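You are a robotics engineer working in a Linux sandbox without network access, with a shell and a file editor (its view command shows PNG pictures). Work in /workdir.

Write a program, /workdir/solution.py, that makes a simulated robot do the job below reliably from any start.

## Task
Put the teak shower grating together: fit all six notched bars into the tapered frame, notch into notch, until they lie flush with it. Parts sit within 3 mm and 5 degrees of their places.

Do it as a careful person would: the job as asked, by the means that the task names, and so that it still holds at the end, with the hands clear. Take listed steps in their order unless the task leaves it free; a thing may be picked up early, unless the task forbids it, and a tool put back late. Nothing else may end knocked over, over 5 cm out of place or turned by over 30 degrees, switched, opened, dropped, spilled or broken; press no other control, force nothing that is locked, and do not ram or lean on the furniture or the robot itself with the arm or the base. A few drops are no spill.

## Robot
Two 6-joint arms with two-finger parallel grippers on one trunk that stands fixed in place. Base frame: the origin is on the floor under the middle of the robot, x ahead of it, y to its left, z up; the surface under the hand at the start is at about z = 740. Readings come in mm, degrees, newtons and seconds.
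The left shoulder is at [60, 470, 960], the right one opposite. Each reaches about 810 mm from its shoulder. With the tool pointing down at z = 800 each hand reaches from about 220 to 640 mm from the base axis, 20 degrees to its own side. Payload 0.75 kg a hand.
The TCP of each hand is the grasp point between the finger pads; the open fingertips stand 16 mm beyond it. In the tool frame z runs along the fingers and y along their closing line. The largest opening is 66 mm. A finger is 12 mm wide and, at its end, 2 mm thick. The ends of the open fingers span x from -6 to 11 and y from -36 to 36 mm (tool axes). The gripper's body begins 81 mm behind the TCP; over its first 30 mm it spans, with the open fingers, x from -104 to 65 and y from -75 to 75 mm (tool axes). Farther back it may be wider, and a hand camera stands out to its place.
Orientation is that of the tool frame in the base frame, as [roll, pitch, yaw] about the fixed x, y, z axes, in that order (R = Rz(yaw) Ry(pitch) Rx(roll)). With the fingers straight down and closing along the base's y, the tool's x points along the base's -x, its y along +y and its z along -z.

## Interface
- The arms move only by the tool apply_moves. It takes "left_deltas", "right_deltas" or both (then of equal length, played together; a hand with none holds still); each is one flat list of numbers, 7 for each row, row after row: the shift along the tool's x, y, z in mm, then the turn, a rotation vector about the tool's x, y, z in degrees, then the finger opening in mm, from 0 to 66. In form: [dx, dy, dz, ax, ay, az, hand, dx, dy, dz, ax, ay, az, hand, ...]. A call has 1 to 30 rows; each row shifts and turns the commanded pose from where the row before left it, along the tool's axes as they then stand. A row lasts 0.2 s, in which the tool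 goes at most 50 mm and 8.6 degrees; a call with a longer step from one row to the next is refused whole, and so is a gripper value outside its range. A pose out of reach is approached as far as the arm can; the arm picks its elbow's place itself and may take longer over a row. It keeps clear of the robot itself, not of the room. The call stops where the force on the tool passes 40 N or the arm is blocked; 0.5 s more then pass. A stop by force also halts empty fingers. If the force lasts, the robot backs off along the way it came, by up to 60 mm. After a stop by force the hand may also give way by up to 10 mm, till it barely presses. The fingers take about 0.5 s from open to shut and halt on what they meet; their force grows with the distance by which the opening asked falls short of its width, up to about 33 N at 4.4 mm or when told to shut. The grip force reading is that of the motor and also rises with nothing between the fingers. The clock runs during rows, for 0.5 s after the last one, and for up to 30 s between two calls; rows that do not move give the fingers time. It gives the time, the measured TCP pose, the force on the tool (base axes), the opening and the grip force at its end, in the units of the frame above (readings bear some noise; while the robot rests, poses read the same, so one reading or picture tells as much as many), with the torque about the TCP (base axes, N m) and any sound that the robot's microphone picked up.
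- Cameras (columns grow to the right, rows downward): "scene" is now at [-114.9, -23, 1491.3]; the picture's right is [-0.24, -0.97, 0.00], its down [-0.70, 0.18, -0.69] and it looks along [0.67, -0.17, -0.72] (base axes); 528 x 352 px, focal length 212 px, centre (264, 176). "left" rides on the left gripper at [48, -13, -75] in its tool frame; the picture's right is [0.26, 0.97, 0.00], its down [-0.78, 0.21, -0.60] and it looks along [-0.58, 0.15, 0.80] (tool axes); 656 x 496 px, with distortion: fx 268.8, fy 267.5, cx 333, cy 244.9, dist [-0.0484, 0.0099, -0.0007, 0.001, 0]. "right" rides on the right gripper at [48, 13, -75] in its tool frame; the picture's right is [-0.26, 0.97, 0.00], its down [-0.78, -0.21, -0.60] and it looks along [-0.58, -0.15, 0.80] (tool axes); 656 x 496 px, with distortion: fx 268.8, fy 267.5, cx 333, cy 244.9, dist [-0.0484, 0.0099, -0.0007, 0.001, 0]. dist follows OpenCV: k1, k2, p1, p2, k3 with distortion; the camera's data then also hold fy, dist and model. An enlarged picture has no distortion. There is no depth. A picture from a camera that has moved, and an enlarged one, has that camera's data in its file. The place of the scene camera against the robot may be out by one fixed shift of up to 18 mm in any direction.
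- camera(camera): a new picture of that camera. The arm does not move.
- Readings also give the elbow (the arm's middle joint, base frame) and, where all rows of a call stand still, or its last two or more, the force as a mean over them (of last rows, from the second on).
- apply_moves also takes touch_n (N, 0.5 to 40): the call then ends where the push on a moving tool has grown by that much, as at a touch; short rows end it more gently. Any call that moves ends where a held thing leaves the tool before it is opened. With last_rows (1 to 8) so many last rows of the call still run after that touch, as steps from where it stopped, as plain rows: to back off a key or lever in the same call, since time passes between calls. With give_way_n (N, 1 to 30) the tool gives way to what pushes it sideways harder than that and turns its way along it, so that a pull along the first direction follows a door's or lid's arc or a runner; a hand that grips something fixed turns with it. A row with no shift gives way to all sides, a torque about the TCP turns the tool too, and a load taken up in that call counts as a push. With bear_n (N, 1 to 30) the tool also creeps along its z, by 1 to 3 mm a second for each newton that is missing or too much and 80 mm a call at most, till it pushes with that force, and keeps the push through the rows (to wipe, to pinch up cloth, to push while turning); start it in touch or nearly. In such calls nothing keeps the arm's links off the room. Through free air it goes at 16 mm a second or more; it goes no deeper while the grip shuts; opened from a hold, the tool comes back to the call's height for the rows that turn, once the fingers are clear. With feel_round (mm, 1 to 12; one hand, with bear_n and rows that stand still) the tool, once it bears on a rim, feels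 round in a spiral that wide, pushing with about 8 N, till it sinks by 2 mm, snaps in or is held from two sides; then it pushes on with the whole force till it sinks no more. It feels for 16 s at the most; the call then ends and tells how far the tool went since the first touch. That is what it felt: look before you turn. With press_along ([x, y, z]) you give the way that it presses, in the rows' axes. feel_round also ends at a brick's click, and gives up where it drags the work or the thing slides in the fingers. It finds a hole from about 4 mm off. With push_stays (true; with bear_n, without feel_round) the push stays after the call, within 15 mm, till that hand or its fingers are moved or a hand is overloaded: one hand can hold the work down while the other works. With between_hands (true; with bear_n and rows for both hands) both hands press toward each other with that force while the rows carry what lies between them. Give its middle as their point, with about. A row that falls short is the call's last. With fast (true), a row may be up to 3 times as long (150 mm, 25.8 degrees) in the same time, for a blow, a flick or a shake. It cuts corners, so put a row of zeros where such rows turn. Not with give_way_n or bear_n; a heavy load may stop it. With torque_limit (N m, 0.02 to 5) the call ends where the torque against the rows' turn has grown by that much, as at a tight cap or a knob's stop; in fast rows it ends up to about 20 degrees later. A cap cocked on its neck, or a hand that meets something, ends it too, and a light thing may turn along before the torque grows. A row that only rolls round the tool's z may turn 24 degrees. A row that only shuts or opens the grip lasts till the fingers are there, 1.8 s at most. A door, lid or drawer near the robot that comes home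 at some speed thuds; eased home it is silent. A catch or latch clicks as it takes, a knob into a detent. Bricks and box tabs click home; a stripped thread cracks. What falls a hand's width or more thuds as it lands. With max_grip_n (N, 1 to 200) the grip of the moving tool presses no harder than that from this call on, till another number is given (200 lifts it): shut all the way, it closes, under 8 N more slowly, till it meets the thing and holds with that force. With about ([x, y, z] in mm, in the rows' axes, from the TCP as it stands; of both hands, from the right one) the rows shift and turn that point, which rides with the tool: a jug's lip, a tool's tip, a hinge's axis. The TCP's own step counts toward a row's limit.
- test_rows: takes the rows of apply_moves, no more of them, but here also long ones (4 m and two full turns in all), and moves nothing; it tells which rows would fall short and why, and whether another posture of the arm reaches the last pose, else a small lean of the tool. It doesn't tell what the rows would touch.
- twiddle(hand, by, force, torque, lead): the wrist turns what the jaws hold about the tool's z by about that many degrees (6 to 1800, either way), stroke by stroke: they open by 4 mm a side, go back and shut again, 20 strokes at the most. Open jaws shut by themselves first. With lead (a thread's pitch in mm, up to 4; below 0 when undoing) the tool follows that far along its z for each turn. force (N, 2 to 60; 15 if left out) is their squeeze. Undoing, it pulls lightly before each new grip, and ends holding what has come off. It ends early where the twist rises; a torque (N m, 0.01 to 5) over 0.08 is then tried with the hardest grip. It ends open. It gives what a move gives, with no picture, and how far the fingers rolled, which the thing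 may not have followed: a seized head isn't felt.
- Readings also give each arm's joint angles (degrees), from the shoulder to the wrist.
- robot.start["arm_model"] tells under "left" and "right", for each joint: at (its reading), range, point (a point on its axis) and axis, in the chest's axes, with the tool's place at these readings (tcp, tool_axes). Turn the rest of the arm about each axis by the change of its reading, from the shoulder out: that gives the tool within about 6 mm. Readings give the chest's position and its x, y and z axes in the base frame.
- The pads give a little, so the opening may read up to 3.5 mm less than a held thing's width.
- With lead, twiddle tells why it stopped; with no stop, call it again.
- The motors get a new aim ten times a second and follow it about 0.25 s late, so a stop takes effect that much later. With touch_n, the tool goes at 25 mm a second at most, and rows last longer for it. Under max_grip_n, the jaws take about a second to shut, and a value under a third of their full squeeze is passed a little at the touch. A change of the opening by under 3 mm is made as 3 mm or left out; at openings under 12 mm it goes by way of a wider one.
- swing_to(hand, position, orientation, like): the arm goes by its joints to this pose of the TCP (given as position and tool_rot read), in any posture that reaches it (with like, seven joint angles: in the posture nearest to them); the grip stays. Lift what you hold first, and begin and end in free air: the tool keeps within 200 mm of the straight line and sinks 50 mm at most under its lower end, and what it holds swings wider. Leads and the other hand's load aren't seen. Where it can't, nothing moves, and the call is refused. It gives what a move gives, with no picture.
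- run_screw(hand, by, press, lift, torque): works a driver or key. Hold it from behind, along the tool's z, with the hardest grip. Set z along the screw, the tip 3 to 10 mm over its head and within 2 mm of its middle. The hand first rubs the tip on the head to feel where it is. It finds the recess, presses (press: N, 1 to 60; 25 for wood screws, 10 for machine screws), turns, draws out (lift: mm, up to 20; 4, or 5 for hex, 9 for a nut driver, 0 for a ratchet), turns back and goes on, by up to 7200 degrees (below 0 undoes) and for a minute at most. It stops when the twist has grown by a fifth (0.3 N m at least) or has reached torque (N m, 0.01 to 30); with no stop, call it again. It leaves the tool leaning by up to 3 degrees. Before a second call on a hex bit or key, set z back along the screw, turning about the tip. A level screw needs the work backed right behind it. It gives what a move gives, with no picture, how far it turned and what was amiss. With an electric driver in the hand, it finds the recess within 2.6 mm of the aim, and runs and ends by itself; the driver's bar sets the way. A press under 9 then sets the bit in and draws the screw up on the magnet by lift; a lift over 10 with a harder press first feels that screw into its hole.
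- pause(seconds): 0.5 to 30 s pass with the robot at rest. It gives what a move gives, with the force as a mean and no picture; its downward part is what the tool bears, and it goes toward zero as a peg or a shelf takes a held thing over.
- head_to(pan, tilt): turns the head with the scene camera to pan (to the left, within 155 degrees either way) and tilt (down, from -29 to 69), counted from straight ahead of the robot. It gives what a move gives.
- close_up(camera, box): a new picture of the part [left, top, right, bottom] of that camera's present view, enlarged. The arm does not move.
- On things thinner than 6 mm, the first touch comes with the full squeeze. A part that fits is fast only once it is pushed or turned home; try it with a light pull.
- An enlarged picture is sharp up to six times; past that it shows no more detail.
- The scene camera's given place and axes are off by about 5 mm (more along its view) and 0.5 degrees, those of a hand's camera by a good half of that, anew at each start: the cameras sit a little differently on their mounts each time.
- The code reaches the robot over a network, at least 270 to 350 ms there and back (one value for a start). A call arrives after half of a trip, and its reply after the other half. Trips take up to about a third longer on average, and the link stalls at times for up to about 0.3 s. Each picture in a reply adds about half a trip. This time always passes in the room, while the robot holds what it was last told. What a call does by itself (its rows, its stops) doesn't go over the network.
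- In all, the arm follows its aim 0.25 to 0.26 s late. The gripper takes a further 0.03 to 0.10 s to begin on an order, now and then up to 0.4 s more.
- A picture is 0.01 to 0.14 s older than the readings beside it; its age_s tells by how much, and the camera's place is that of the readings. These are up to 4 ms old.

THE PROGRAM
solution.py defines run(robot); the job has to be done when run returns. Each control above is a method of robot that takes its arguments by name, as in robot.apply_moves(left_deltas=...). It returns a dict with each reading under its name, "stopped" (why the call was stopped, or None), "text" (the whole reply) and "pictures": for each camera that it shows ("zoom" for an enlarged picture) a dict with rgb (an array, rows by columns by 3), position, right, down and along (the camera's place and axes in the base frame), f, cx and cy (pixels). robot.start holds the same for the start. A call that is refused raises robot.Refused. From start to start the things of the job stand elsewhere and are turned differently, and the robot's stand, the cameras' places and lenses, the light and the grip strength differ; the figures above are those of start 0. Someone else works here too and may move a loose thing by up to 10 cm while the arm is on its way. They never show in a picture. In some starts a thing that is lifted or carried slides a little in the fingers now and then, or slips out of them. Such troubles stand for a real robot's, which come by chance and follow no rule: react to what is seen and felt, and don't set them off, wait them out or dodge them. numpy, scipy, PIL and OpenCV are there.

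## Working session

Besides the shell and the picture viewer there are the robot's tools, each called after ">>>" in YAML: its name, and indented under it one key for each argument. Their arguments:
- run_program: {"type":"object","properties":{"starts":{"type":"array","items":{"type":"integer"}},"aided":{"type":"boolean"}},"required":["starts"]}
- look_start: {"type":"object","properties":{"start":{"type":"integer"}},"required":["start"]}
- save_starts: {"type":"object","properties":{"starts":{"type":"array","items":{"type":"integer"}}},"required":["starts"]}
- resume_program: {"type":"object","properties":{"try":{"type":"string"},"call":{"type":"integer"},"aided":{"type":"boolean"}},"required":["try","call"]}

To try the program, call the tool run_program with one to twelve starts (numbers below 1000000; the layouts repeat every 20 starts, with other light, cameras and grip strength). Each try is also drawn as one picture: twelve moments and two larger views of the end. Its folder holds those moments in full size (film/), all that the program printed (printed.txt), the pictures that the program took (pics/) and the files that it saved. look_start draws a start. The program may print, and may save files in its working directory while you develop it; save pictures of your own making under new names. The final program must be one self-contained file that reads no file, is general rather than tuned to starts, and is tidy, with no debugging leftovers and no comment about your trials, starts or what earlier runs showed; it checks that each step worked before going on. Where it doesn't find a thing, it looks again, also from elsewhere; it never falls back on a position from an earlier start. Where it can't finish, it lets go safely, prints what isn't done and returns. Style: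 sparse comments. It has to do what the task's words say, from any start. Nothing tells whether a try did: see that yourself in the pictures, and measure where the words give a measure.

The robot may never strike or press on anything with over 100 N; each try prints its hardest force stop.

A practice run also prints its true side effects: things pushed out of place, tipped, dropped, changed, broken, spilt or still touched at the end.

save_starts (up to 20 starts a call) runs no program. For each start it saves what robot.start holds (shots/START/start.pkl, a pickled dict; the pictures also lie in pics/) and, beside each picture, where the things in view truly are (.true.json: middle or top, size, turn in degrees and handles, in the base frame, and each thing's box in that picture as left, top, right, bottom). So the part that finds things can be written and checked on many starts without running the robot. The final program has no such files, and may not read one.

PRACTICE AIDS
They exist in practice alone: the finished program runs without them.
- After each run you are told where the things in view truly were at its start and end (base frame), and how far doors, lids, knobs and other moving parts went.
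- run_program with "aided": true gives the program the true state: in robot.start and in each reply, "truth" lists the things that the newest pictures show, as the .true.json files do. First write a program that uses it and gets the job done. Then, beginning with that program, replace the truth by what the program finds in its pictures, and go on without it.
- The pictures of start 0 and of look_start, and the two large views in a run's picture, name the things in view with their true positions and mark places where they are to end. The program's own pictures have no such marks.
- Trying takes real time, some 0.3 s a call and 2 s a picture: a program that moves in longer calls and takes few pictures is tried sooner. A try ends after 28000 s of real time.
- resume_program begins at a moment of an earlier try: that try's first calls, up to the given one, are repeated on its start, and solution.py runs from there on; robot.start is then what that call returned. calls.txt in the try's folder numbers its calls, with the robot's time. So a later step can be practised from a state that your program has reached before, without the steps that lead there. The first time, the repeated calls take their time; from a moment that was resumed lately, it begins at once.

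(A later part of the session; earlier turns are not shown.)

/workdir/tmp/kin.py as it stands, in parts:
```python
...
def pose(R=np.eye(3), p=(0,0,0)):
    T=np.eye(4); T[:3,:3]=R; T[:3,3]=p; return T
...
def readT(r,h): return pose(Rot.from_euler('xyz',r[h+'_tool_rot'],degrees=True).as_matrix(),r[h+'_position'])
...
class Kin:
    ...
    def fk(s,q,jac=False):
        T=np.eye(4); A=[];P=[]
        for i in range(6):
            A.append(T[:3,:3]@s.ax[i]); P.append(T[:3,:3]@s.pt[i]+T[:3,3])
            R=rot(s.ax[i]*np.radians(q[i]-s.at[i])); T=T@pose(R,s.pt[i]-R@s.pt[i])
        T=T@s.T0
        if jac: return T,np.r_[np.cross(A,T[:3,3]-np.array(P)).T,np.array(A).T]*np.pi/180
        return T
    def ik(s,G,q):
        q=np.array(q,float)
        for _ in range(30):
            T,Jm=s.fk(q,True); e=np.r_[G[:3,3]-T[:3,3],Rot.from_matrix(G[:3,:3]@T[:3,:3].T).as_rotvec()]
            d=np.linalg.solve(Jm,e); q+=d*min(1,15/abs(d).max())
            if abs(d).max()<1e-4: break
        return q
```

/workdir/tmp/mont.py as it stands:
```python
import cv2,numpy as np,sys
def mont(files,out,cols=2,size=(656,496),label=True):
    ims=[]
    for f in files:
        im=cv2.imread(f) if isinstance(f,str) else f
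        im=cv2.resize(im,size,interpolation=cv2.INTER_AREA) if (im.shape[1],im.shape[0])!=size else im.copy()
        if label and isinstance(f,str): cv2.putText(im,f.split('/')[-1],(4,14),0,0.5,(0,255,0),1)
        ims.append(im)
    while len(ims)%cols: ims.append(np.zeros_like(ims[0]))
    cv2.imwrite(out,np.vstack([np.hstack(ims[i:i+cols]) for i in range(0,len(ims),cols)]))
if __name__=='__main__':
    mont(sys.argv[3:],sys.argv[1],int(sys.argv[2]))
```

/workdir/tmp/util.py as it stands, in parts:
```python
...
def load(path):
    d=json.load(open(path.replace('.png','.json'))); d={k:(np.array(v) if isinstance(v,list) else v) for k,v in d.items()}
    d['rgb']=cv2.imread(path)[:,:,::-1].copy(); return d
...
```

View /workdir/tmp/a.png

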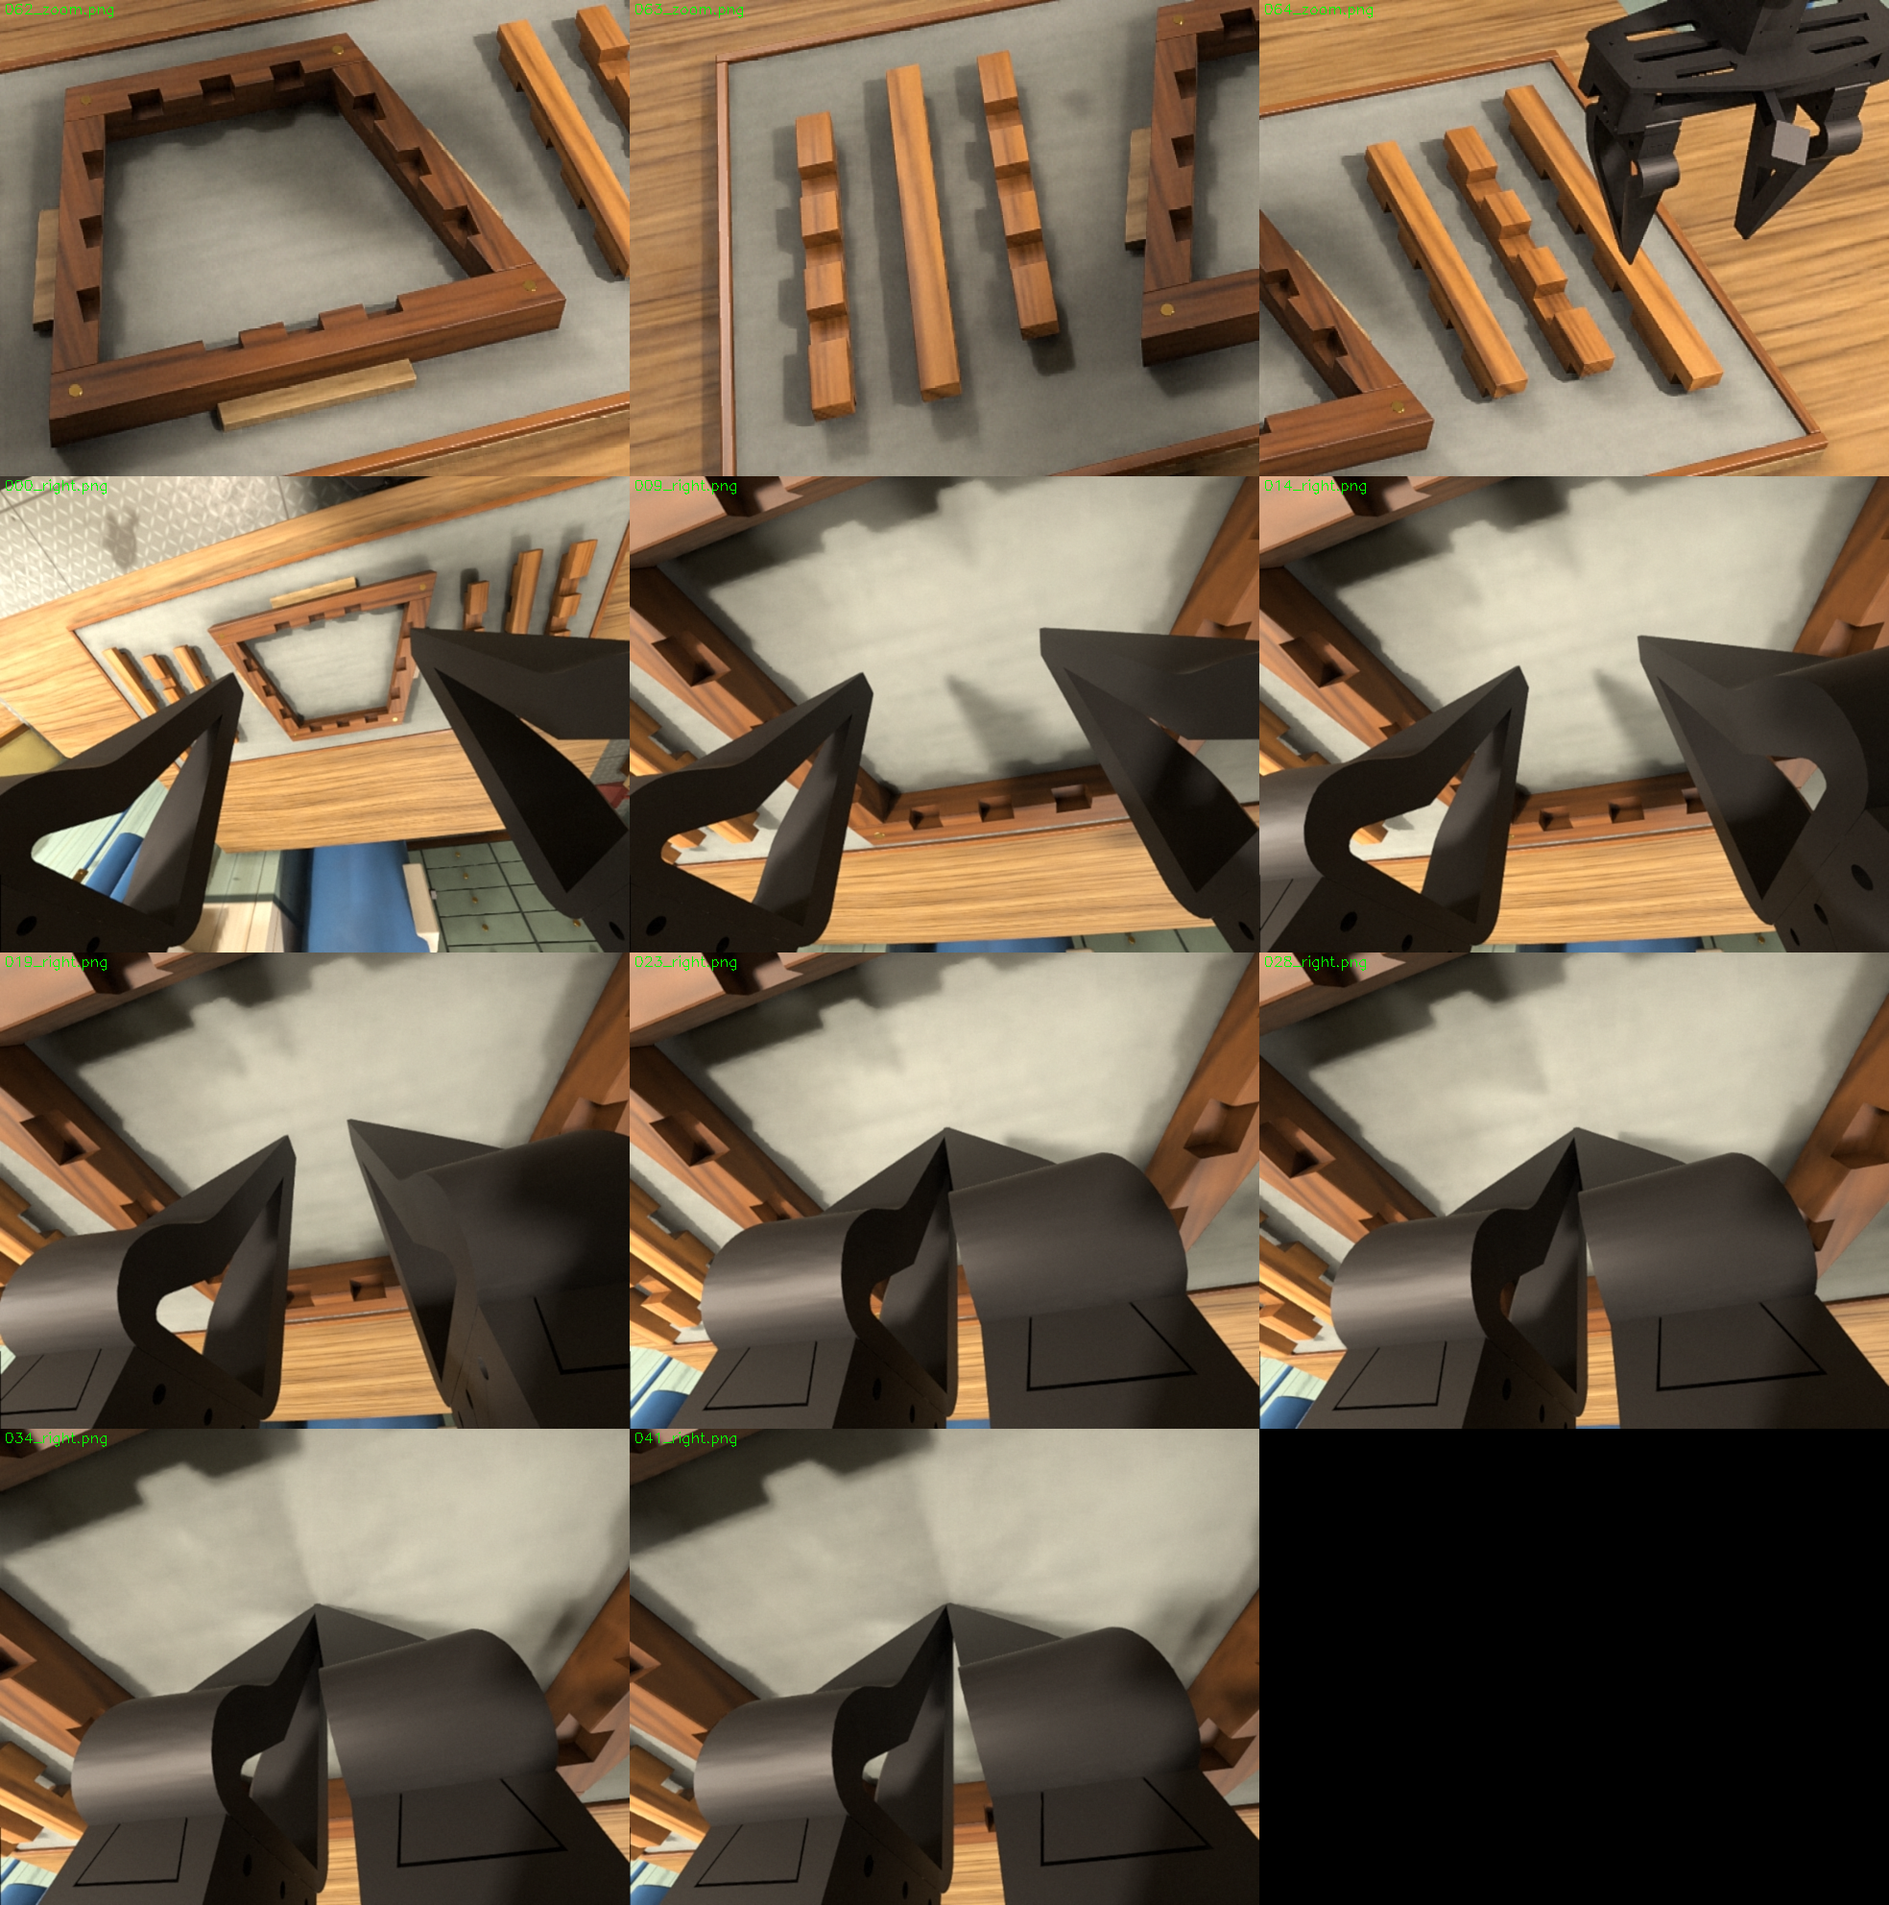

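```bash
cd /workdir && cat tmp/t3.py; cat runs/004_start0/pics/004_zoom.json; echo; cat runs/004_start0/pics/003_right.json; echo; cat runs/004_start0/pics/062_zoom.json; echo; python3 - <<'E'
import pickle,numpy as np
L=pickle.load(open('runs/005_start0/steps.pkl','rb'))
print(type(L),len(L)); x=L[0] if isinstance(L,list) else L
print(type(x), x if not isinstance(x,dict) else x.keys())
E
cat runs/005_start0/printed.txt | head -20
```

```text
import sys; sys.path.insert(0,'tmp')
import vis0
from vis0 import *
from util import load, rect
from t2 import geofit
from mont import mont
vis0.OFF=.5
F=Shape(frame_prisms(L=116.5,Li=89.06,W=129.8,Wi=102.42,g=11.21,pe=100.9,ps=114.27,d=11.4,H=25.3))
W=pose(p=[505,-250,778])
out=[]
def go(d,names,corr,bar,par,free,zs):
    vs=[View(load(d+n+'.png')) for n in names]
    C=pose(rot(np.radians(corr[3:]))@vs[0].T[:3,:3],vs[0].T[:3,3]+corr[:3])
    T,_=fit(vs[:1],F,inv(C)@W,(10,6,4,3,2),dark=70); C=W@inv(T)
    Ts=geofit(bar_prisms,par,free,[vs],None,(4,3,2),[inv(C)@pose(p=bar)])
    print((C@Ts[0])[:3,3])
    S=Shape(bar_prisms(**par))
    for z in zs: out.append(draw(vs[z],S,Ts[0]))
d='runs/004_start0/pics/'
go(d,['017_right','020_zoom','021_zoom'],np.array([1.2,-7.8,-3.2,-.56,1.92,.75]),[505,-470,774],dict(half=101.5,sh=87,bearer=0,g=11.3,w=11,d=11),['half','sh','g','w','d'],[1,2])
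go(d,['017_right','020_zoom','021_zoom'],np.array([1.2,-7.8,-3.2,-.56,1.92,.75]),[505,-530,774],dict(half=100.5,sh=88,bearer=1,g=11.3,w=11,d=11),['half','sh','g','w','d'],[1,2])
d='runs/005_start0/pics/'
go(d,['153_right','154_zoom','155_zoom'],np.array([1.2,-7.8,-3.2,-.56,1.92,.75]),[505,-470,774],dict(half=101.5,sh=87,bearer=0,g=11.3,w=11,d=11),['half','sh','g','w','d'],[1,2])
mont(out,'tmp/a.png',2,(984,744))
d='runs/004_start0/pics/'
vs=[View(load(d+n+'.png')) for n in ['062_zoom','063_zoom','064_zoom']]
T,_=fit(vs[:1],F,inv(vs[0].T)@W); C=W@inv(T); print(C[:3,3]-vs[0].T[:3,3])
out=[]
for bar,par in [([505,-470,774],dict(half=101.5,sh=87,bearer=0)),([505,-530,774],dict(half=100.5,sh=88,bearer=1)),([505,-590,774],dict(half=126.5,sh=112,bearer=0))]:
    par.update(g=11.3,w=11,d=11)
    Ts=geofit(bar_prisms,par,['half','sh','g','w','d'],[[vs[2]]],None,(4,3,2),[inv(C)@pose(p=bar)]); print((C@Ts[0])[:3,3])
{"position": [452.8, -235.7, 1014.2], "right": [0.2515, 0.9671, -0.0379], "down": [0.8653, -0.2071, 0.4563], "along": [0.4335, -0.1476, -0.889], "f": 689.8, "cx": 608.8, "cy": 666.7, "age_s": 0.03}
{"position": [452.8, -235.7, 1014.2], "right": [0.2514, 0.9672, -0.0381], "down": [0.8654, -0.2069, 0.4563], "along": [0.4335, -0.1477, -0.889], "f": 268.8, "cx": 333.0, "cy": 244.9, "fy": 267.5, "dist": [-0.0484, 0.0099, -0.0007, 0.001, 0], "model": "radial", "age_s": 0.028}
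{"position": [-114.9, -23.0, 1491.3], "right": [-0.2423, -0.9702, 0.0], "down": [-0.7034, 0.1756, -0.6888], "along": [0.6682, -0.1669, -0.725], "f": 1263.9, "cx": 114.8, "cy": 125.3, "age_s": 0.024}
<class 'list'> 120
<class 'tuple'> (array([ 481.5, -250. ,  850. ]), 0, {'stopped': None, 'text': "time_s: 7.0\nleft_position: [399.9, 199.7, 990.1]\nleft_tool_rot: [179.3, -1.2, -179.9]\nleft_ft_force: [2.6, -2.0, 0.0]\nleft_moment: [0.05, 0.04, 0.0]\nleft_finger_gap: 65.9\nleft_grip_force: 0.0\nleft_joint angles: [38.4, 16.4, 0.0, 81.5, 0.2, 83.5, 38.4]\nleft_elbow: [171.2, 382.2, 1231.2]\nright_position: [478.8, -250.1, 848.8]\nright_tool_rot: [-179.9, -0.3, 179.8]\nright_ft_force: [-2.0, -1.2, -0.4]\nright_moment: [0.0, -0.07, 0.0]\nright_finger_gap: 65.9\nright_grip_force: 0.1\nright_joint angles: [27.7, 31.4, 0.0, 85.6, 0.1, 63.4, 27.8]\nright_elbow: [244.0, -373.9, 1185.1]\nright joints allow a turn about the tool's z of: [140.0, -200.0]\nchest position: [0.0, 0.1, 959.9]\nchest axes: [[1.0, 0.0, 0.0], [0.0, 1.0, 0.0], [0.0, 0.0, 1.0]]\nhead pan, tilt: [-14.0, 46.5]", 'time_s': 7.0, 'left_position': [399.9, 199.7, 990.1], 'left_tool_rot': [179.3, -1.2, -179.9], 'left_ft_force': [2.6, -2.0, 0.0], 'left_moment': [0.05, 0.04, 0.0], 'left_finger_gap': 65.9, 'left_grip_force': 0.0, 'left_joint angles': [38.4, 16.4, 0.0, 81.5, 0.2, 83.5, 38.4], 'left_elbow': [171.2, 382.2, 1231.2], 'right_position': [478.8, -250.1, 848.8], 'right_tool_rot': [-179.9, -0.3, 179.8], 'right_ft_force': [-2.0, -1.2, -0.4], 'right_moment': [0.0, -0.07, 0.0], 'right_finger_gap': 65.9, 'right_grip_force': 0.1, 'right_joint angles': [27.7, 31.4, 0.0, 85.6, 0.1, 63.4, 27.8], 'right_elbow': [244.0, -373.9, 1185.1], "right joints allow a turn about the tool's z of": [140.0, -200.0], 'chest position': [0.0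, 0.1, 959.9], 'chest axes': [[1.0, 0.0, 0.0], [0.0, 1.0, 0.0], [0.0, 0.0, 1.0]], 'head pan, tilt': [-14.0, 46.5], 'truth': [{'name': 'notched teak bearer', 'centre': [495.0, 85.0, 763.0], 'size': [22.0, 201.0, 22.0], 'yaw': -90.0, 'tilt': 0, 'foot_top_z': [752.0, 774.0]}, {'name': 'notched teak bearer', 'centre': [505.0, -530.0, 763.0], 'size': [22.0, 201.0, 22.0], 'yaw': -90.0, 'tilt': 0, 'foot_top_z': [752.0, 774.0]}, {'name': 'notched teak bearer', 'centre': [515.0, -35.0, 763.0], 'size': [22.0, 201.0, 22.0], 'yaw': -90.0, 'tilt': 0, 'foot_top_z': [752.0, 774.0]}, {'name': 'long teak cross slat', 'centre': [505.0, -590.0, 763.0], 'size': [253.0, 22.0, 22.0], 'yaw': 0.0, 'tilt': 0, 'foot_top_z': [752.0, 774.0]}, {'name': 'medium teak cross slat', 'centre': [505.0, 25.0, 763.0], 'size': [228.0, 22.0, 22.0], 'yaw': 180.0, 'tilt': 0, 'foot_top_z': [752.0, 774.0]}, {'name': 'short teak cross slat', 'centre': [505.0, -470.0, 763.0], 'size': [203.0, 22.0, 22.0], 'yaw': 180.0, 'tilt': 0, 'foot_top_z': [752.0, 774.0]}, {'name': 'teak grating frame', 'centre': [505.0, -250.0, 765.0], 'size': [320.0, 234.0, 26.0], 'yaw': -90.0, 'tilt': 0, 'foot_top_z': [752.0, 778.0]}, {'name': 'grating work board', 'centre': [505.0, -250.0, 750.0], 'size': [800.0, 350.0, 20.0], 'yaw': -90.0, 'tilt': 0, 'foot_top_z': [740.0, 760.0]}, {'name': 'lamp work board', 'centre': [500.0, -250.0, 516.0], 'size': [800.0, 350.0, 22.0], 'yaw': -90.0, 'tilt': 0, 'foot_top_z': [505.0, 527.0]}, {'name': 'lamp hood', 'centre': [417.0, -539.0, 533.0], 'size': [128.0, 120.0, 32.0], 'yaw': -65.0, 'tilt': 0, 'foot_top_z': [517.0, 549.0]}], 'pictures': {}})
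left err [ -0.6  -1.8 -10.7] [ 0.8   1.2  -0.01] None 1.3 [] [3.9, -2.0, 0.1]
right err [-3.4 -0.7  5.1] [-0.1  0.2 -0.2] None 3.5 [] [-2.4, -1.3, 0.5]
right err [-2.9 -1.  -3.3] [-0.3  0.6 -0.2] None 6.0 [] [-1.1, -0.1, -0.6]
right err [-2.7 -0.1 -1.2] [-0.1  0.3 -0.2] None 7.0 [] [-2.0, -1.2, -0.4]
right err [-1.7  1.2  1.5] [-0.   0.  -0.2] None 8.0 [] [-3.4, -1.1, 0.2]
right err [-0.9  1.8  3.4] [ 0.1 -0.1 -0.1] None 9.0 [] [-3.2, -1.7, -0.9]
right err [-1.2  1.9  3. ] [ 0.1 -0.1 -0.1] None 10.1 [] [-3.6, -1.6, 0.0]
right err [-1.2  1.9  2.8] [ 0.1 -0.2 -0.1] None 11.1 [] [-3.7, -1.6, -0.6]
right err [-1.4  1.9  2.4] [ 0.1 -0.1 -0.1] None 12.1 [] [-3.1, -1.2, 0.9]
right err [-1.7  2.1  2.8] [ 0.1 -0.1 -0.1] None 13.1 [] [-3.6, -1.3, -0.1]
right err [-1.4  2.2  2.4] [ 0.1 -0.1 -0.1] None 14.2 [] [-4.3, -1.6, 0.8]
right err [0.7 2.1 2.7] [ 0.1 -0.1 -0.2] None 15.2 [] [-0.4, 0.2, 0.4]
right err [1.8 1.9 2.3] [ 0.1 -0.1 -0.2] None 16.2 [] [1.4, 0.5, 0.6]
right err [ 1.2  0.7 -0.1] [-0.1  0.3 -0.2] None 17.2 [] [1.9, 1.5, 0.4]
right err [ 1.1  0.7 -1.6] [-0.2  0.4 -0.2] None 18.2 [] [2.3, 0.8, 0.5]
right err [ 1.4  0.1 -3.4] [-0.3  0.6 -0.1] None 19.3 [] [2.7, 0.6, 0.2]
right err [ 0.6 -0.5 -5.5] [-0.4  0.9 -0.1] None 20.3 [] [2.1, 1.4, -0.6]
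right err [-1.1 -1.2 -9.4] [-0.6   1.2  -0.09] None 21.3 [] [3.4, 1.0, -0.8]
right err [ -0.6  -1.3 -10.6] [-0.6   1.2  -0.09] None 22.4 [] [3.7, 1.5, -0.6]
right err [ -1.1  -0.8 -12.3] [-0.7   1.4  -0.09] None 23.4 [] [4.5, 1.3, -1.5]
```

```bash
cd /workdir && cat > tmp/t5.py <<'E'
import sys; sys.path.insert(0,'tmp')
import pickle,numpy as np
from kin import *
np.set_printoptions(suppress=True,linewidth=200,precision=2)
st=pickle.load(open('shots/0/start.pkl','rb')); K=Kin(st,'right')
L=pickle.load(open('runs/005_start0/steps.pkl','rb'))
E=[];Tq=[]
for i,(p,yaw,r) in enumerate(L):
    q=K.ik(readT(r,'right'),np.array(r['right_joint angles'])[J])
    c=K.ik(pose(Rot.from_euler('z',yaw,degrees=True).as_matrix()@np.diag([-1,1,-1.]),p),q)
    T,Jm=K.fk(q,True); Jm=Jm*180/np.pi
    tau=Jm[:3].T@np.array(r['right_ft_force'])/1000+Jm[3:].T@np.array(r['right_moment'])
    E.append(q-c);Tq.append(tau)
    if i<60: print(p,q[[0,1,2,4]],q-c,tau)
E=np.array(E);Tq=np.array(Tq)
for j in range(6): print(j,np.polyfit(E[:,j],Tq[:,j],1),np.corrcoef(E[:,j],Tq[:,j])[0,1])
E
python3 tmp/t5.py; grep -v "^{" runs/006_start0/printed.txt | head -70
```

```text
[ 481.5 -250.   850. ] [27.67 31.37 85.7  63.28] [ 0.12 -0.13  0.49  0.06 -0.05  0.29] [-0.06  0.39  0.83 -0.05  0.4   0.  ]
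[ 483. -250.  850.] [27.69 31.44 85.   63.6 ] [ 0.22 -0.3   0.21  0.    0.09  0.42] [0.26 0.2  1.03 0.13 0.62 0.03]
[ 484.5 -250.   850. ] [27.6  31.6  84.32 63.99] [ 0.22 -0.37 -0.07  0.05  0.3   0.3 ] [-0.04  0.72  1.34  0.06  0.62  0.03]
[ 486. -250.  850.] [27.55 31.83 83.99 64.08] [ 0.25 -0.37  0.03  0.05  0.21  0.33] [0.12 0.32 1.2  0.06 0.69 0.  ]
[ 487.5 -250.   850. ] [27.48 32.02 83.69 64.1 ] [ 0.27 -0.41  0.14 -0.    0.05  0.37] [0.12 0.66 1.43 0.06 0.75 0.02]
[ 489. -250.  850.] [27.39 32.32 83.25 64.34] [ 0.26 -0.35  0.12  0.05  0.1   0.34] [ 0.18 -0.14  0.78  0.05  0.6  -0.01]
[ 490.5 -250.   850. ] [27.35 32.49 82.86 64.56] [ 0.3  -0.42  0.16  0.05  0.13  0.38] [0.23 0.4  1.21 0.08 0.7  0.01]
[ 492. -250.  850.] [27.26 32.82 82.36 64.73] [ 0.29 -0.33  0.08  0.05  0.11  0.37] [0.27 0.01 1.18 0.12 0.82 0.  ]
[ 490.5 -250.   850. ] [27.22 32.88 82.18 64.84] [ 0.17 -0.03 -0.52  0.05  0.41  0.35] [ 0.19 -0.11  0.03  0.07  0.11 -0.01]
[ 489. -250.  850.] [27.22 32.83 82.35 64.72] [ 0.09  0.16 -0.77  0.05  0.48  0.27] [-0.09 -0.41 -0.61 -0.05 -0.25 -0.01]
[ 487.5 -250.   850. ] [27.2  32.88 82.77 64.7 ] [-0.01  0.45 -0.78  0.05  0.64  0.16] [ 0.24 -0.4  -0.84  0.06 -0.42 -0.02]
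[ 486. -250.  850.] [27.31 32.84 83.16 64.48] [ 0.01  0.64 -0.81  0.01  0.61  0.21] [-0.16 -0.44 -0.86 -0.07 -0.41 -0.01]
[ 484.5 -250.   850. ] [27.31 32.9  83.44 64.37] [-0.07  0.94 -0.94  0.01  0.68  0.02] [-0.32 -0.31 -0.86 -0.13 -0.45 -0.02]
[ 483. -250.  850.] [27.35 32.87 83.95 64.2 ] [-0.11  1.14 -0.85  0.07  0.7  -0.04] [ 0.14  0.06 -0.61  0.03 -0.44 -0.01]
[ 481.5 -250.   850. ] [27.47 32.89 84.76 63.73] [-0.08  1.39 -0.45  0.03  0.41  0.  ] [-0.32  0.04 -0.89 -0.12 -0.62 -0.  ]
[ 480. -250.  850.] [27.51 32.84 85.11 63.43] [-0.12  1.57 -0.51  0.03  0.28 -0.03] [-0.16 -0.12 -1.12 -0.06 -0.73 -0.02]
[ 478.5 -250.   850. ] [27.68 32.87 85.43 63.3 ] [-0.04  1.83 -0.59  0.04  0.33  0.04] [-0.42  0.24 -1.09 -0.16 -0.83 -0.02]
[ 477. -250.  850.] [27.74 32.73 85.86 63.11] [-0.06  1.92 -0.57  0.09  0.31 -0.01] [-0.14 -0.19 -1.31 -0.05 -0.82  0.03]
[ 475.5 -250.   850. ] [27.84 32.49 86.37 62.83] [-0.04  1.91 -0.47  0.09  0.21  0.  ] [-0.3  -0.19 -1.22 -0.17 -0.75  0.  ]
[ 474. -250.  850.] [27.88 32.22 86.8  62.59] [-0.09  1.86 -0.44  0.04  0.14 -0.02] [ 0.18 -0.21 -1.28  0.04 -0.78 -0.04]
[ 472.5 -250.   850. ] [27.95 31.93 87.33 62.34] [-0.1   1.8  -0.3   0.05  0.06 -0.03] [ 0.25 -0.06 -1.23  0.04 -0.82 -0.03]
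[ 471. -250.  850.] [28.07 31.89 87.42 62.3 ] [-0.08  1.98 -0.61  0.05  0.2  -0.01] [ 0.2   0.12 -1.24  0.04 -0.87 -0.03]
[ 469.5 -250.   850. ] [28.13 31.58 88.02 62.09] [-0.1   1.9  -0.41  0.1   0.16 -0.06] [ 0.33 -0.24 -1.4   0.11 -0.87  0.  ]
[ 468. -250.  850.] [28.17 31.29 88.53 61.78] [-0.15  1.84 -0.29  0.05  0.02 -0.09] [-0.17 -0.03 -0.97 -0.08 -0.63 -0.02]
[ 469.5 -250.   850. ] [28.17 31.26 88.54 61.8 ] [-0.06  1.58  0.12  0.05 -0.13  0.01] [-0.01  0.21 -0.68 -0.01 -0.57 -0.01]
[ 471. -250.  850.] [28.18 31.24 88.51 61.85] [ 0.04  1.33  0.48  0.05 -0.25  0.11] [-0.59  0.42 -0.05 -0.26 -0.26  0.  ]
[ 472.5 -250.   850. ] [28.16 31.27 87.88 62.31] [0.11 1.14 0.24 0.1  0.04 0.15] [ 0.27  0.9   0.65  0.09  0.06 -0.01]
[ 474. -250.  850.] [28.15 31.2  87.57 62.34] [ 0.18  0.84  0.34  0.14 -0.11  0.21] [ 0.16  0.64  0.72  0.05  0.19 -0.02]
[ 475.5 -250.   850. ] [28.09 31.2  87.28 62.45] [ 0.2   0.62  0.44  0.03 -0.17  0.29] [ 0.22  0.27  0.32  0.05  0.09 -0.04]
[ 477. -250.  850.] [27.99 31.18 86.89 62.6 ] [ 0.19  0.36  0.46  0.12 -0.2   0.23] [-0.14  0.39  0.88 -0.05  0.42  0.02]
[ 478.5 -250.   850. ] [27.93 31.2  86.35 62.89] [ 0.22  0.16  0.32  0.11 -0.08  0.27] [ 0.1   0.66  1.08  0.    0.47 -0.01]
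[ 480. -250.  850.] [27.88 31.16 86.13 62.92] [ 0.25 -0.11  0.51  0.11 -0.23  0.3 ] [-0.07  0.18  0.78 -0.07  0.45 -0.03]
[ 480.  -248.5  850. ] [27.9  31.12 85.8  63.07] [ 0.11 -0.27  0.39  0.1  -0.17  0.16] [0.29 0.53 1.16 0.16 0.58 0.04]
[ 480. -247.  850.] [27.91 31.16 85.71 63.12] [-0.04 -0.35  0.52  0.1  -0.21  0.01] [-0.09  0.36  1.29 -0.03  0.77  0.03]
[ 480.  -245.5  850. ] [27.96 31.15 85.14 63.34] [-0.15 -0.48  0.17  0.14 -0.1  -0.11] [-0.09  0.13  1.18 -0.09  0.76 -0.03]
[ 480. -244.  850.] [28.11 31.18 85.07 63.38] [-0.16 -0.58  0.32  0.14 -0.15 -0.12] [-0.06  0.19  1.04 -0.02  0.62  0.  ]
[ 480.  -242.5  850. ] [28.24 31.41 84.83 63.4 ] [-0.18 -0.48  0.3   0.14 -0.22 -0.15] [-0.17  0.43  1.28 -0.11  0.7  -0.05]
[ 480. -241.  850.] [28.39 31.4  84.69 63.54] [-0.2  -0.61  0.38  0.13 -0.18 -0.06] [ 0.17  0.71  1.23  0.06  0.58 -0.01]
[ 480.  -239.5  850. ] [28.59 31.57 84.33 63.87] [-0.15 -0.57  0.25  0.09  0.05 -0.09] [-0.09  0.12  0.86  0.01  0.54  0.01]
[ 480. -238.  850.] [28.81 31.51 84.28 63.84] [-0.09 -0.76  0.43  0.13 -0.08 -0.05] [-0.2   0.72  1.29 -0.08  0.61 -0.01]
[ 480.  -239.5  850. ] [28.81 31.56 84.26 63.81] [ 0.07 -0.58  0.18  0.13 -0.01  0.11] [ 0.17  0.12  0.18  0.05  0.11 -0.01]
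[ 480. -241.  850.] [28.8  31.61 84.2  63.9 ] [ 0.21 -0.4  -0.1   0.19  0.18  0.23] [ 0.22 -0.4  -0.47  0.06 -0.12  0.  ]
[ 480.  -242.5  850. ] [28.66 31.64 84.19 63.93] [ 0.23 -0.24 -0.33  0.09  0.31  0.3 ] [ 0.37 -0.59 -0.26  0.14  0.1   0.  ]
[ 480. -244.  850.] [28.53 31.63 84.41 63.81] [ 0.26 -0.13 -0.34  0.14  0.29  0.3 ] [-0.48 -0.25 -0.41 -0.14 -0.16  0.03]
[ 480.  -245.5  850. ] [28.33 31.66 84.51 63.83] [ 0.22  0.02 -0.46  0.1   0.39  0.28] [ 0.01 -0.09 -0.6  -0.   -0.33  0.02]
[ 480. -247.  850.] [28.21 31.67 84.69 63.71] [ 0.26  0.16 -0.5   0.15  0.38  0.29] [ 0.16  0.03 -0.41  0.04 -0.27  0.01]
[ 480.  -248.5  850. ] [28.09 31.7  84.96 63.55] [ 0.3   0.31 -0.44  0.11  0.31  0.35] [ 0.17 -0.7  -0.94  0.06 -0.36 -0.01]
[ 480. -250.  850.] [27.88 31.74 84.98 63.49] [ 0.25  0.47 -0.64  0.11  0.35  0.31] [-0.08 -0.38 -0.59 -0.01 -0.23  0.02]
[ 480.  -251.5  850. ] [27.71 31.65 85.52 63.18] [ 0.24  0.5  -0.31  0.06  0.12  0.31] [ 0.25  0.03 -0.4   0.07 -0.26 -0.01]
[ 480. -253.  850.] [27.54 31.67 85.6  63.08] [ 0.23  0.64 -0.45  0.06  0.12  0.31] [-0.1   0.12 -0.38 -0.05 -0.31  0.  ]
[ 480.  -254.5  850. ] [27.34 31.67 85.64 63.13] [ 0.2   0.76 -0.61  0.11  0.26  0.25] [-0.04 -0.19 -0.9  -0.01 -0.54 -0.  ]
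[ 480. -256.  850.] [27.15 31.67 86.03 62.96] [ 0.17  0.87 -0.43  0.11  0.18  0.21] [-0.13 -0.13 -0.53 -0.04 -0.29  0.02]
[ 480.  -257.5  850. ] [27.05 31.67 86.11 62.88] [ 0.23  1.   -0.56  0.11  0.19  0.28] [ 0.25 -0.42 -1.26  0.1  -0.7  -0.01]
[ 480. -259.  850.] [26.84 31.64 86.5  62.75] [ 0.18  1.07 -0.37  0.11  0.14  0.23] [ 0.11 -0.47 -1.12  0.03 -0.55  0.01]
[ 480.  -260.5  850. ] [26.63 31.6  86.56 62.72] [ 0.14  1.16 -0.52  0.1   0.21  0.19] [ 0.21 -0.23 -1.14  0.06 -0.68  0.  ]
[ 480. -262.  850.] [26.54 31.54 86.89 62.55] [ 0.2   1.21 -0.39  0.15  0.12  0.23] [ 0.21 -0.18 -0.85  0.11 -0.5   0.02]
[ 480.  -260.5  850. ] [26.52 31.54 86.9  62.54] [ 0.03  1.09 -0.18  0.15  0.03  0.15] [ 0.02  0.52 -0.29 -0.   -0.37 -0.02]
[ 480. -259.  850.] [26.52 31.53 86.89 62.56] [-0.13  0.97  0.02  0.15 -0.05 -0.11] [-0.36  0.85  0.68 -0.15  0.16  0.  ]
[ 480.  -257.5  850. ] [26.56 31.52 86.84 62.62] [-0.26  0.84  0.17  0.15 -0.07 -0.24] [ 0.01  0.1   0.14 -0.   -0.   -0.01]
[ 480. -256.  850.] [26.86 31.59 86.66 62.64] [-0.12  0.79  0.19  0.11 -0.14 -0.07] [-0.07  0.38  0.29 -0.08  0.03 -0.05]
0 [ 0.45 -0.04] 0.26590865990808105
1 [0.08 0.07] 0.13122059267759506
2 [1.69 0.12] 0.7606748083051429
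3 [-0.24  0.01] -0.16661622624995745
4 [-0.84  0.01] -0.44150821284027236
5 [ 0.02 -0.  ] 0.21322771562891724
right hand would fall short: row 1 (row 1: the arm is stretched; short by 544.0 mm and 0.0 degrees; no clear posture reaches the last pose from here)
left err [-0.3  0.  -7.9] [ 0.3  1.3 -0.1] None 2.5 [] [3.7, -1.2, 0.1]
right err [-4.6 -0.4  4. ] [-0.1  0.2 -0.2] None 4.5 [] [-2.6, -1.4, 0.1]
right err [1.8 2.8 7.8] [ 0.3 -0.4 -0.2] None 5.9 [] [-0.5, 0.4, 0.4]
right err [1.6 2.7 6.9] [ 0.3 -0.4 -0.2] None 6.9 [] [0.1, 1.0, 0.9]
65.9 0.0
right err [1.4 2.6 5.3] [ 0.2 -0.4 -0.2] None 10.9 [] [0.4, 0.4, 1.1]
44.2 0.0
right err [1.1 2.  4.5] [ 0.2 -0.3 -0.2] None 14.9 [] [0.3, 1.1, 0.8]
22.1 0.0
right err [0.6 1.7 3.4] [ 0.2 -0.2 -0.2] None 18.9 [] [-1.1, 0.0, 0.7]
0.0 26.0
right err [2.1 2.6 6.4] [ 0.3 -0.4 -0.2] None 23.2 [] [0.2, 0.5, 1.2]
785 [482.1, -247.4, 791.4] [-0.05, 0.05, 0.0]
right err [2.4 2.8 5.8] [ 0.3 -0.5 -0.2] None 24.7 [] [1.0, -0.1, 1.8]
780 [482.4, -247.2, 785.8] [-0.02, 0.06, -0.01]
right err [2.2 2.7 5.4] [ 0.3 -0.5 -0.2] None 25.7 [] [0.7, 0.5, 0.7]
775 [482.2, -247.3, 780.4] [0.01, 0.08, 0.01]
right err [2.2 2.9 6.2] [ 0.3 -0.5 -0.2] None 26.7 [] [0.9, 0.8, 1.5]
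770 [482.2, -247.1, 776.2] [-0.03, 0.07, 0.01]
right err [2.2 2.9 6.1] [ 0.3 -0.5 -0.2] None 27.8 [] [0.8, 1.3, 0.7]
765 [482.2, -247.1, 771.1] [-0.04, 0.07, 0.03]
right err [1.7 2.2 7.9] [ 0.2 -0.3 -0.2] None 29.2 [] [-4.0, -3.0, 6.0]
760 [481.7, -247.8, 767.9] [0.0, 0.08, 0.0]
right err [ 1.8  2.2 12.7] [ 0.2 -0.3 -0.2] None 30.3 [] [-5.7, -4.5, 13.9]
755 [481.8, -247.8, 767.7] [-0.07, 0.19, -0.02]
right err [ 2.   2.2 17.4] [ 0.2 -0.4 -0.2] None 31.3 [] [-12.1, -7.1, 23.3]
750 [482.0, -247.8, 767.4] [-0.17, 0.27, -0.05]
right err [ 2.   2.5 22.1] [ 0.2 -0.4 -0.2] None 32.3 [] [-15.3, -8.6, 29.6]
745 [482.0, -247.5, 767.1] [-0.2, 0.33, -0.02]
right err [ 2.6  1.7 27.9] [ 0.2 -0.5 -0.3] stopped in row 1 (right hand): the force on the tool passed its limit at 42 N (the readings are from after the stop); the commanded pose is now the measured one 33.7 [] [-0.5, -0.5, 1.2]
740 [482.6, -248.3, 767.9] [-0.02, 0.08, 0.0]
right err [ 0.   0.3 18.2] [-0.1  0.2 -0.2] None 35.2 [] [1.2, 0.6, -1.1]
750 [480.0, -249.7, 768.2] [0.03, -0.07, 0.04]
right err [-1.8 -0.5 14.1] [-0.4  0.7 -0.2] None 36.2 [] [1.8, 0.5, -2.6]
760 [478.2, -250.5, 774.1] [0.03, -0.1, -0.02]
right err [-3.2 -1.3 12. ] [-0.6   1.1  -0.19] None 37.2 [] [-0.4, -0.1, -1.8]
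770 [476.8, -251.3, 782.0] [0.03, -0.06, 0.01]
right err [-3.1 -0.9 11.3] [-0.5  1.  -0.2] None 38.2 [] [-0.1, -0.1, -2.5]
780 [476.9, -250.9, 791.3] [-0.01, -0.06, 0.03]
right err [-3.  -1.1 11.3] [-0.5  1.  -0.2] None 39.3 [] [0.7, 0.0, -1.4]
800 [477.0, -251.1, 811.3] [-0.01, -0.09, -0.02]
right err [-1.5  1.9 18.5] [-0.1  0.3 -0.2] None 40.5 [] [-1.5, -0.2, -0.7]
right err [-0.4  1.7 20.5] [-0.1  0.3 -0.5] None 43.7 [] [1.0, 0.8, -0.6]
right err [-0.1  1.6 21. ] [-0.1  0.2  0.1] None 47.9 [] [0.6, 1.1, -0.4]
right err [-0.2  1.3 21.2] [-0.2  0.2  0.4] None 51.1 [] [1.2, 0.3, -0.9]
time_s: 53.9
left_position: [399.8, 301.4, 995.4]
left_tool_rot: [-179.7, -0.6, -179.8]
left_ft_force: [1.0, -0.9, -0.1]
left_moment: [0.0, -0.02, -0.01]
left_finger_gap: 65.9
left_grip_force: 0.1
left_joint angles: [26.1, 5.2, 0.0, 96.0, 0.6, 79.3, 26.1]
left_elbow: [138.1, 432.1, 1252.9]
right_position: [397.5, -398.7, 888.1]
right_tool_rot: [-179.5, -2.0, 179.9]
right_ft_force: [3.0, 1.3, -1.2]
right_moment: [0.01, 0.11, -0.03]
right_finger_gap: 22.1
right_grip_force: 0.0
right_joint angles: [12.0, 7.8, 0.0, 114.8, -0.1, 59.6, 12.1]
right_elbow: [157.1, -449.0, 1248.9]
chest position: [-0.0, -0.1, 959.9]
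chest axes: [[1.0, 0.0, 0.0], [0.0, 1.0, 0.0], [0.0, 0.0, 1.0]]
head pan, tilt: [-14.0, 46.5]
stops so far: 1, the hardest at 42 N
time_s: 55.3
left_position: [399.8, 301.4, 995.4]
left_tool_rot: [-179.7, -0.6, -179.8]
```

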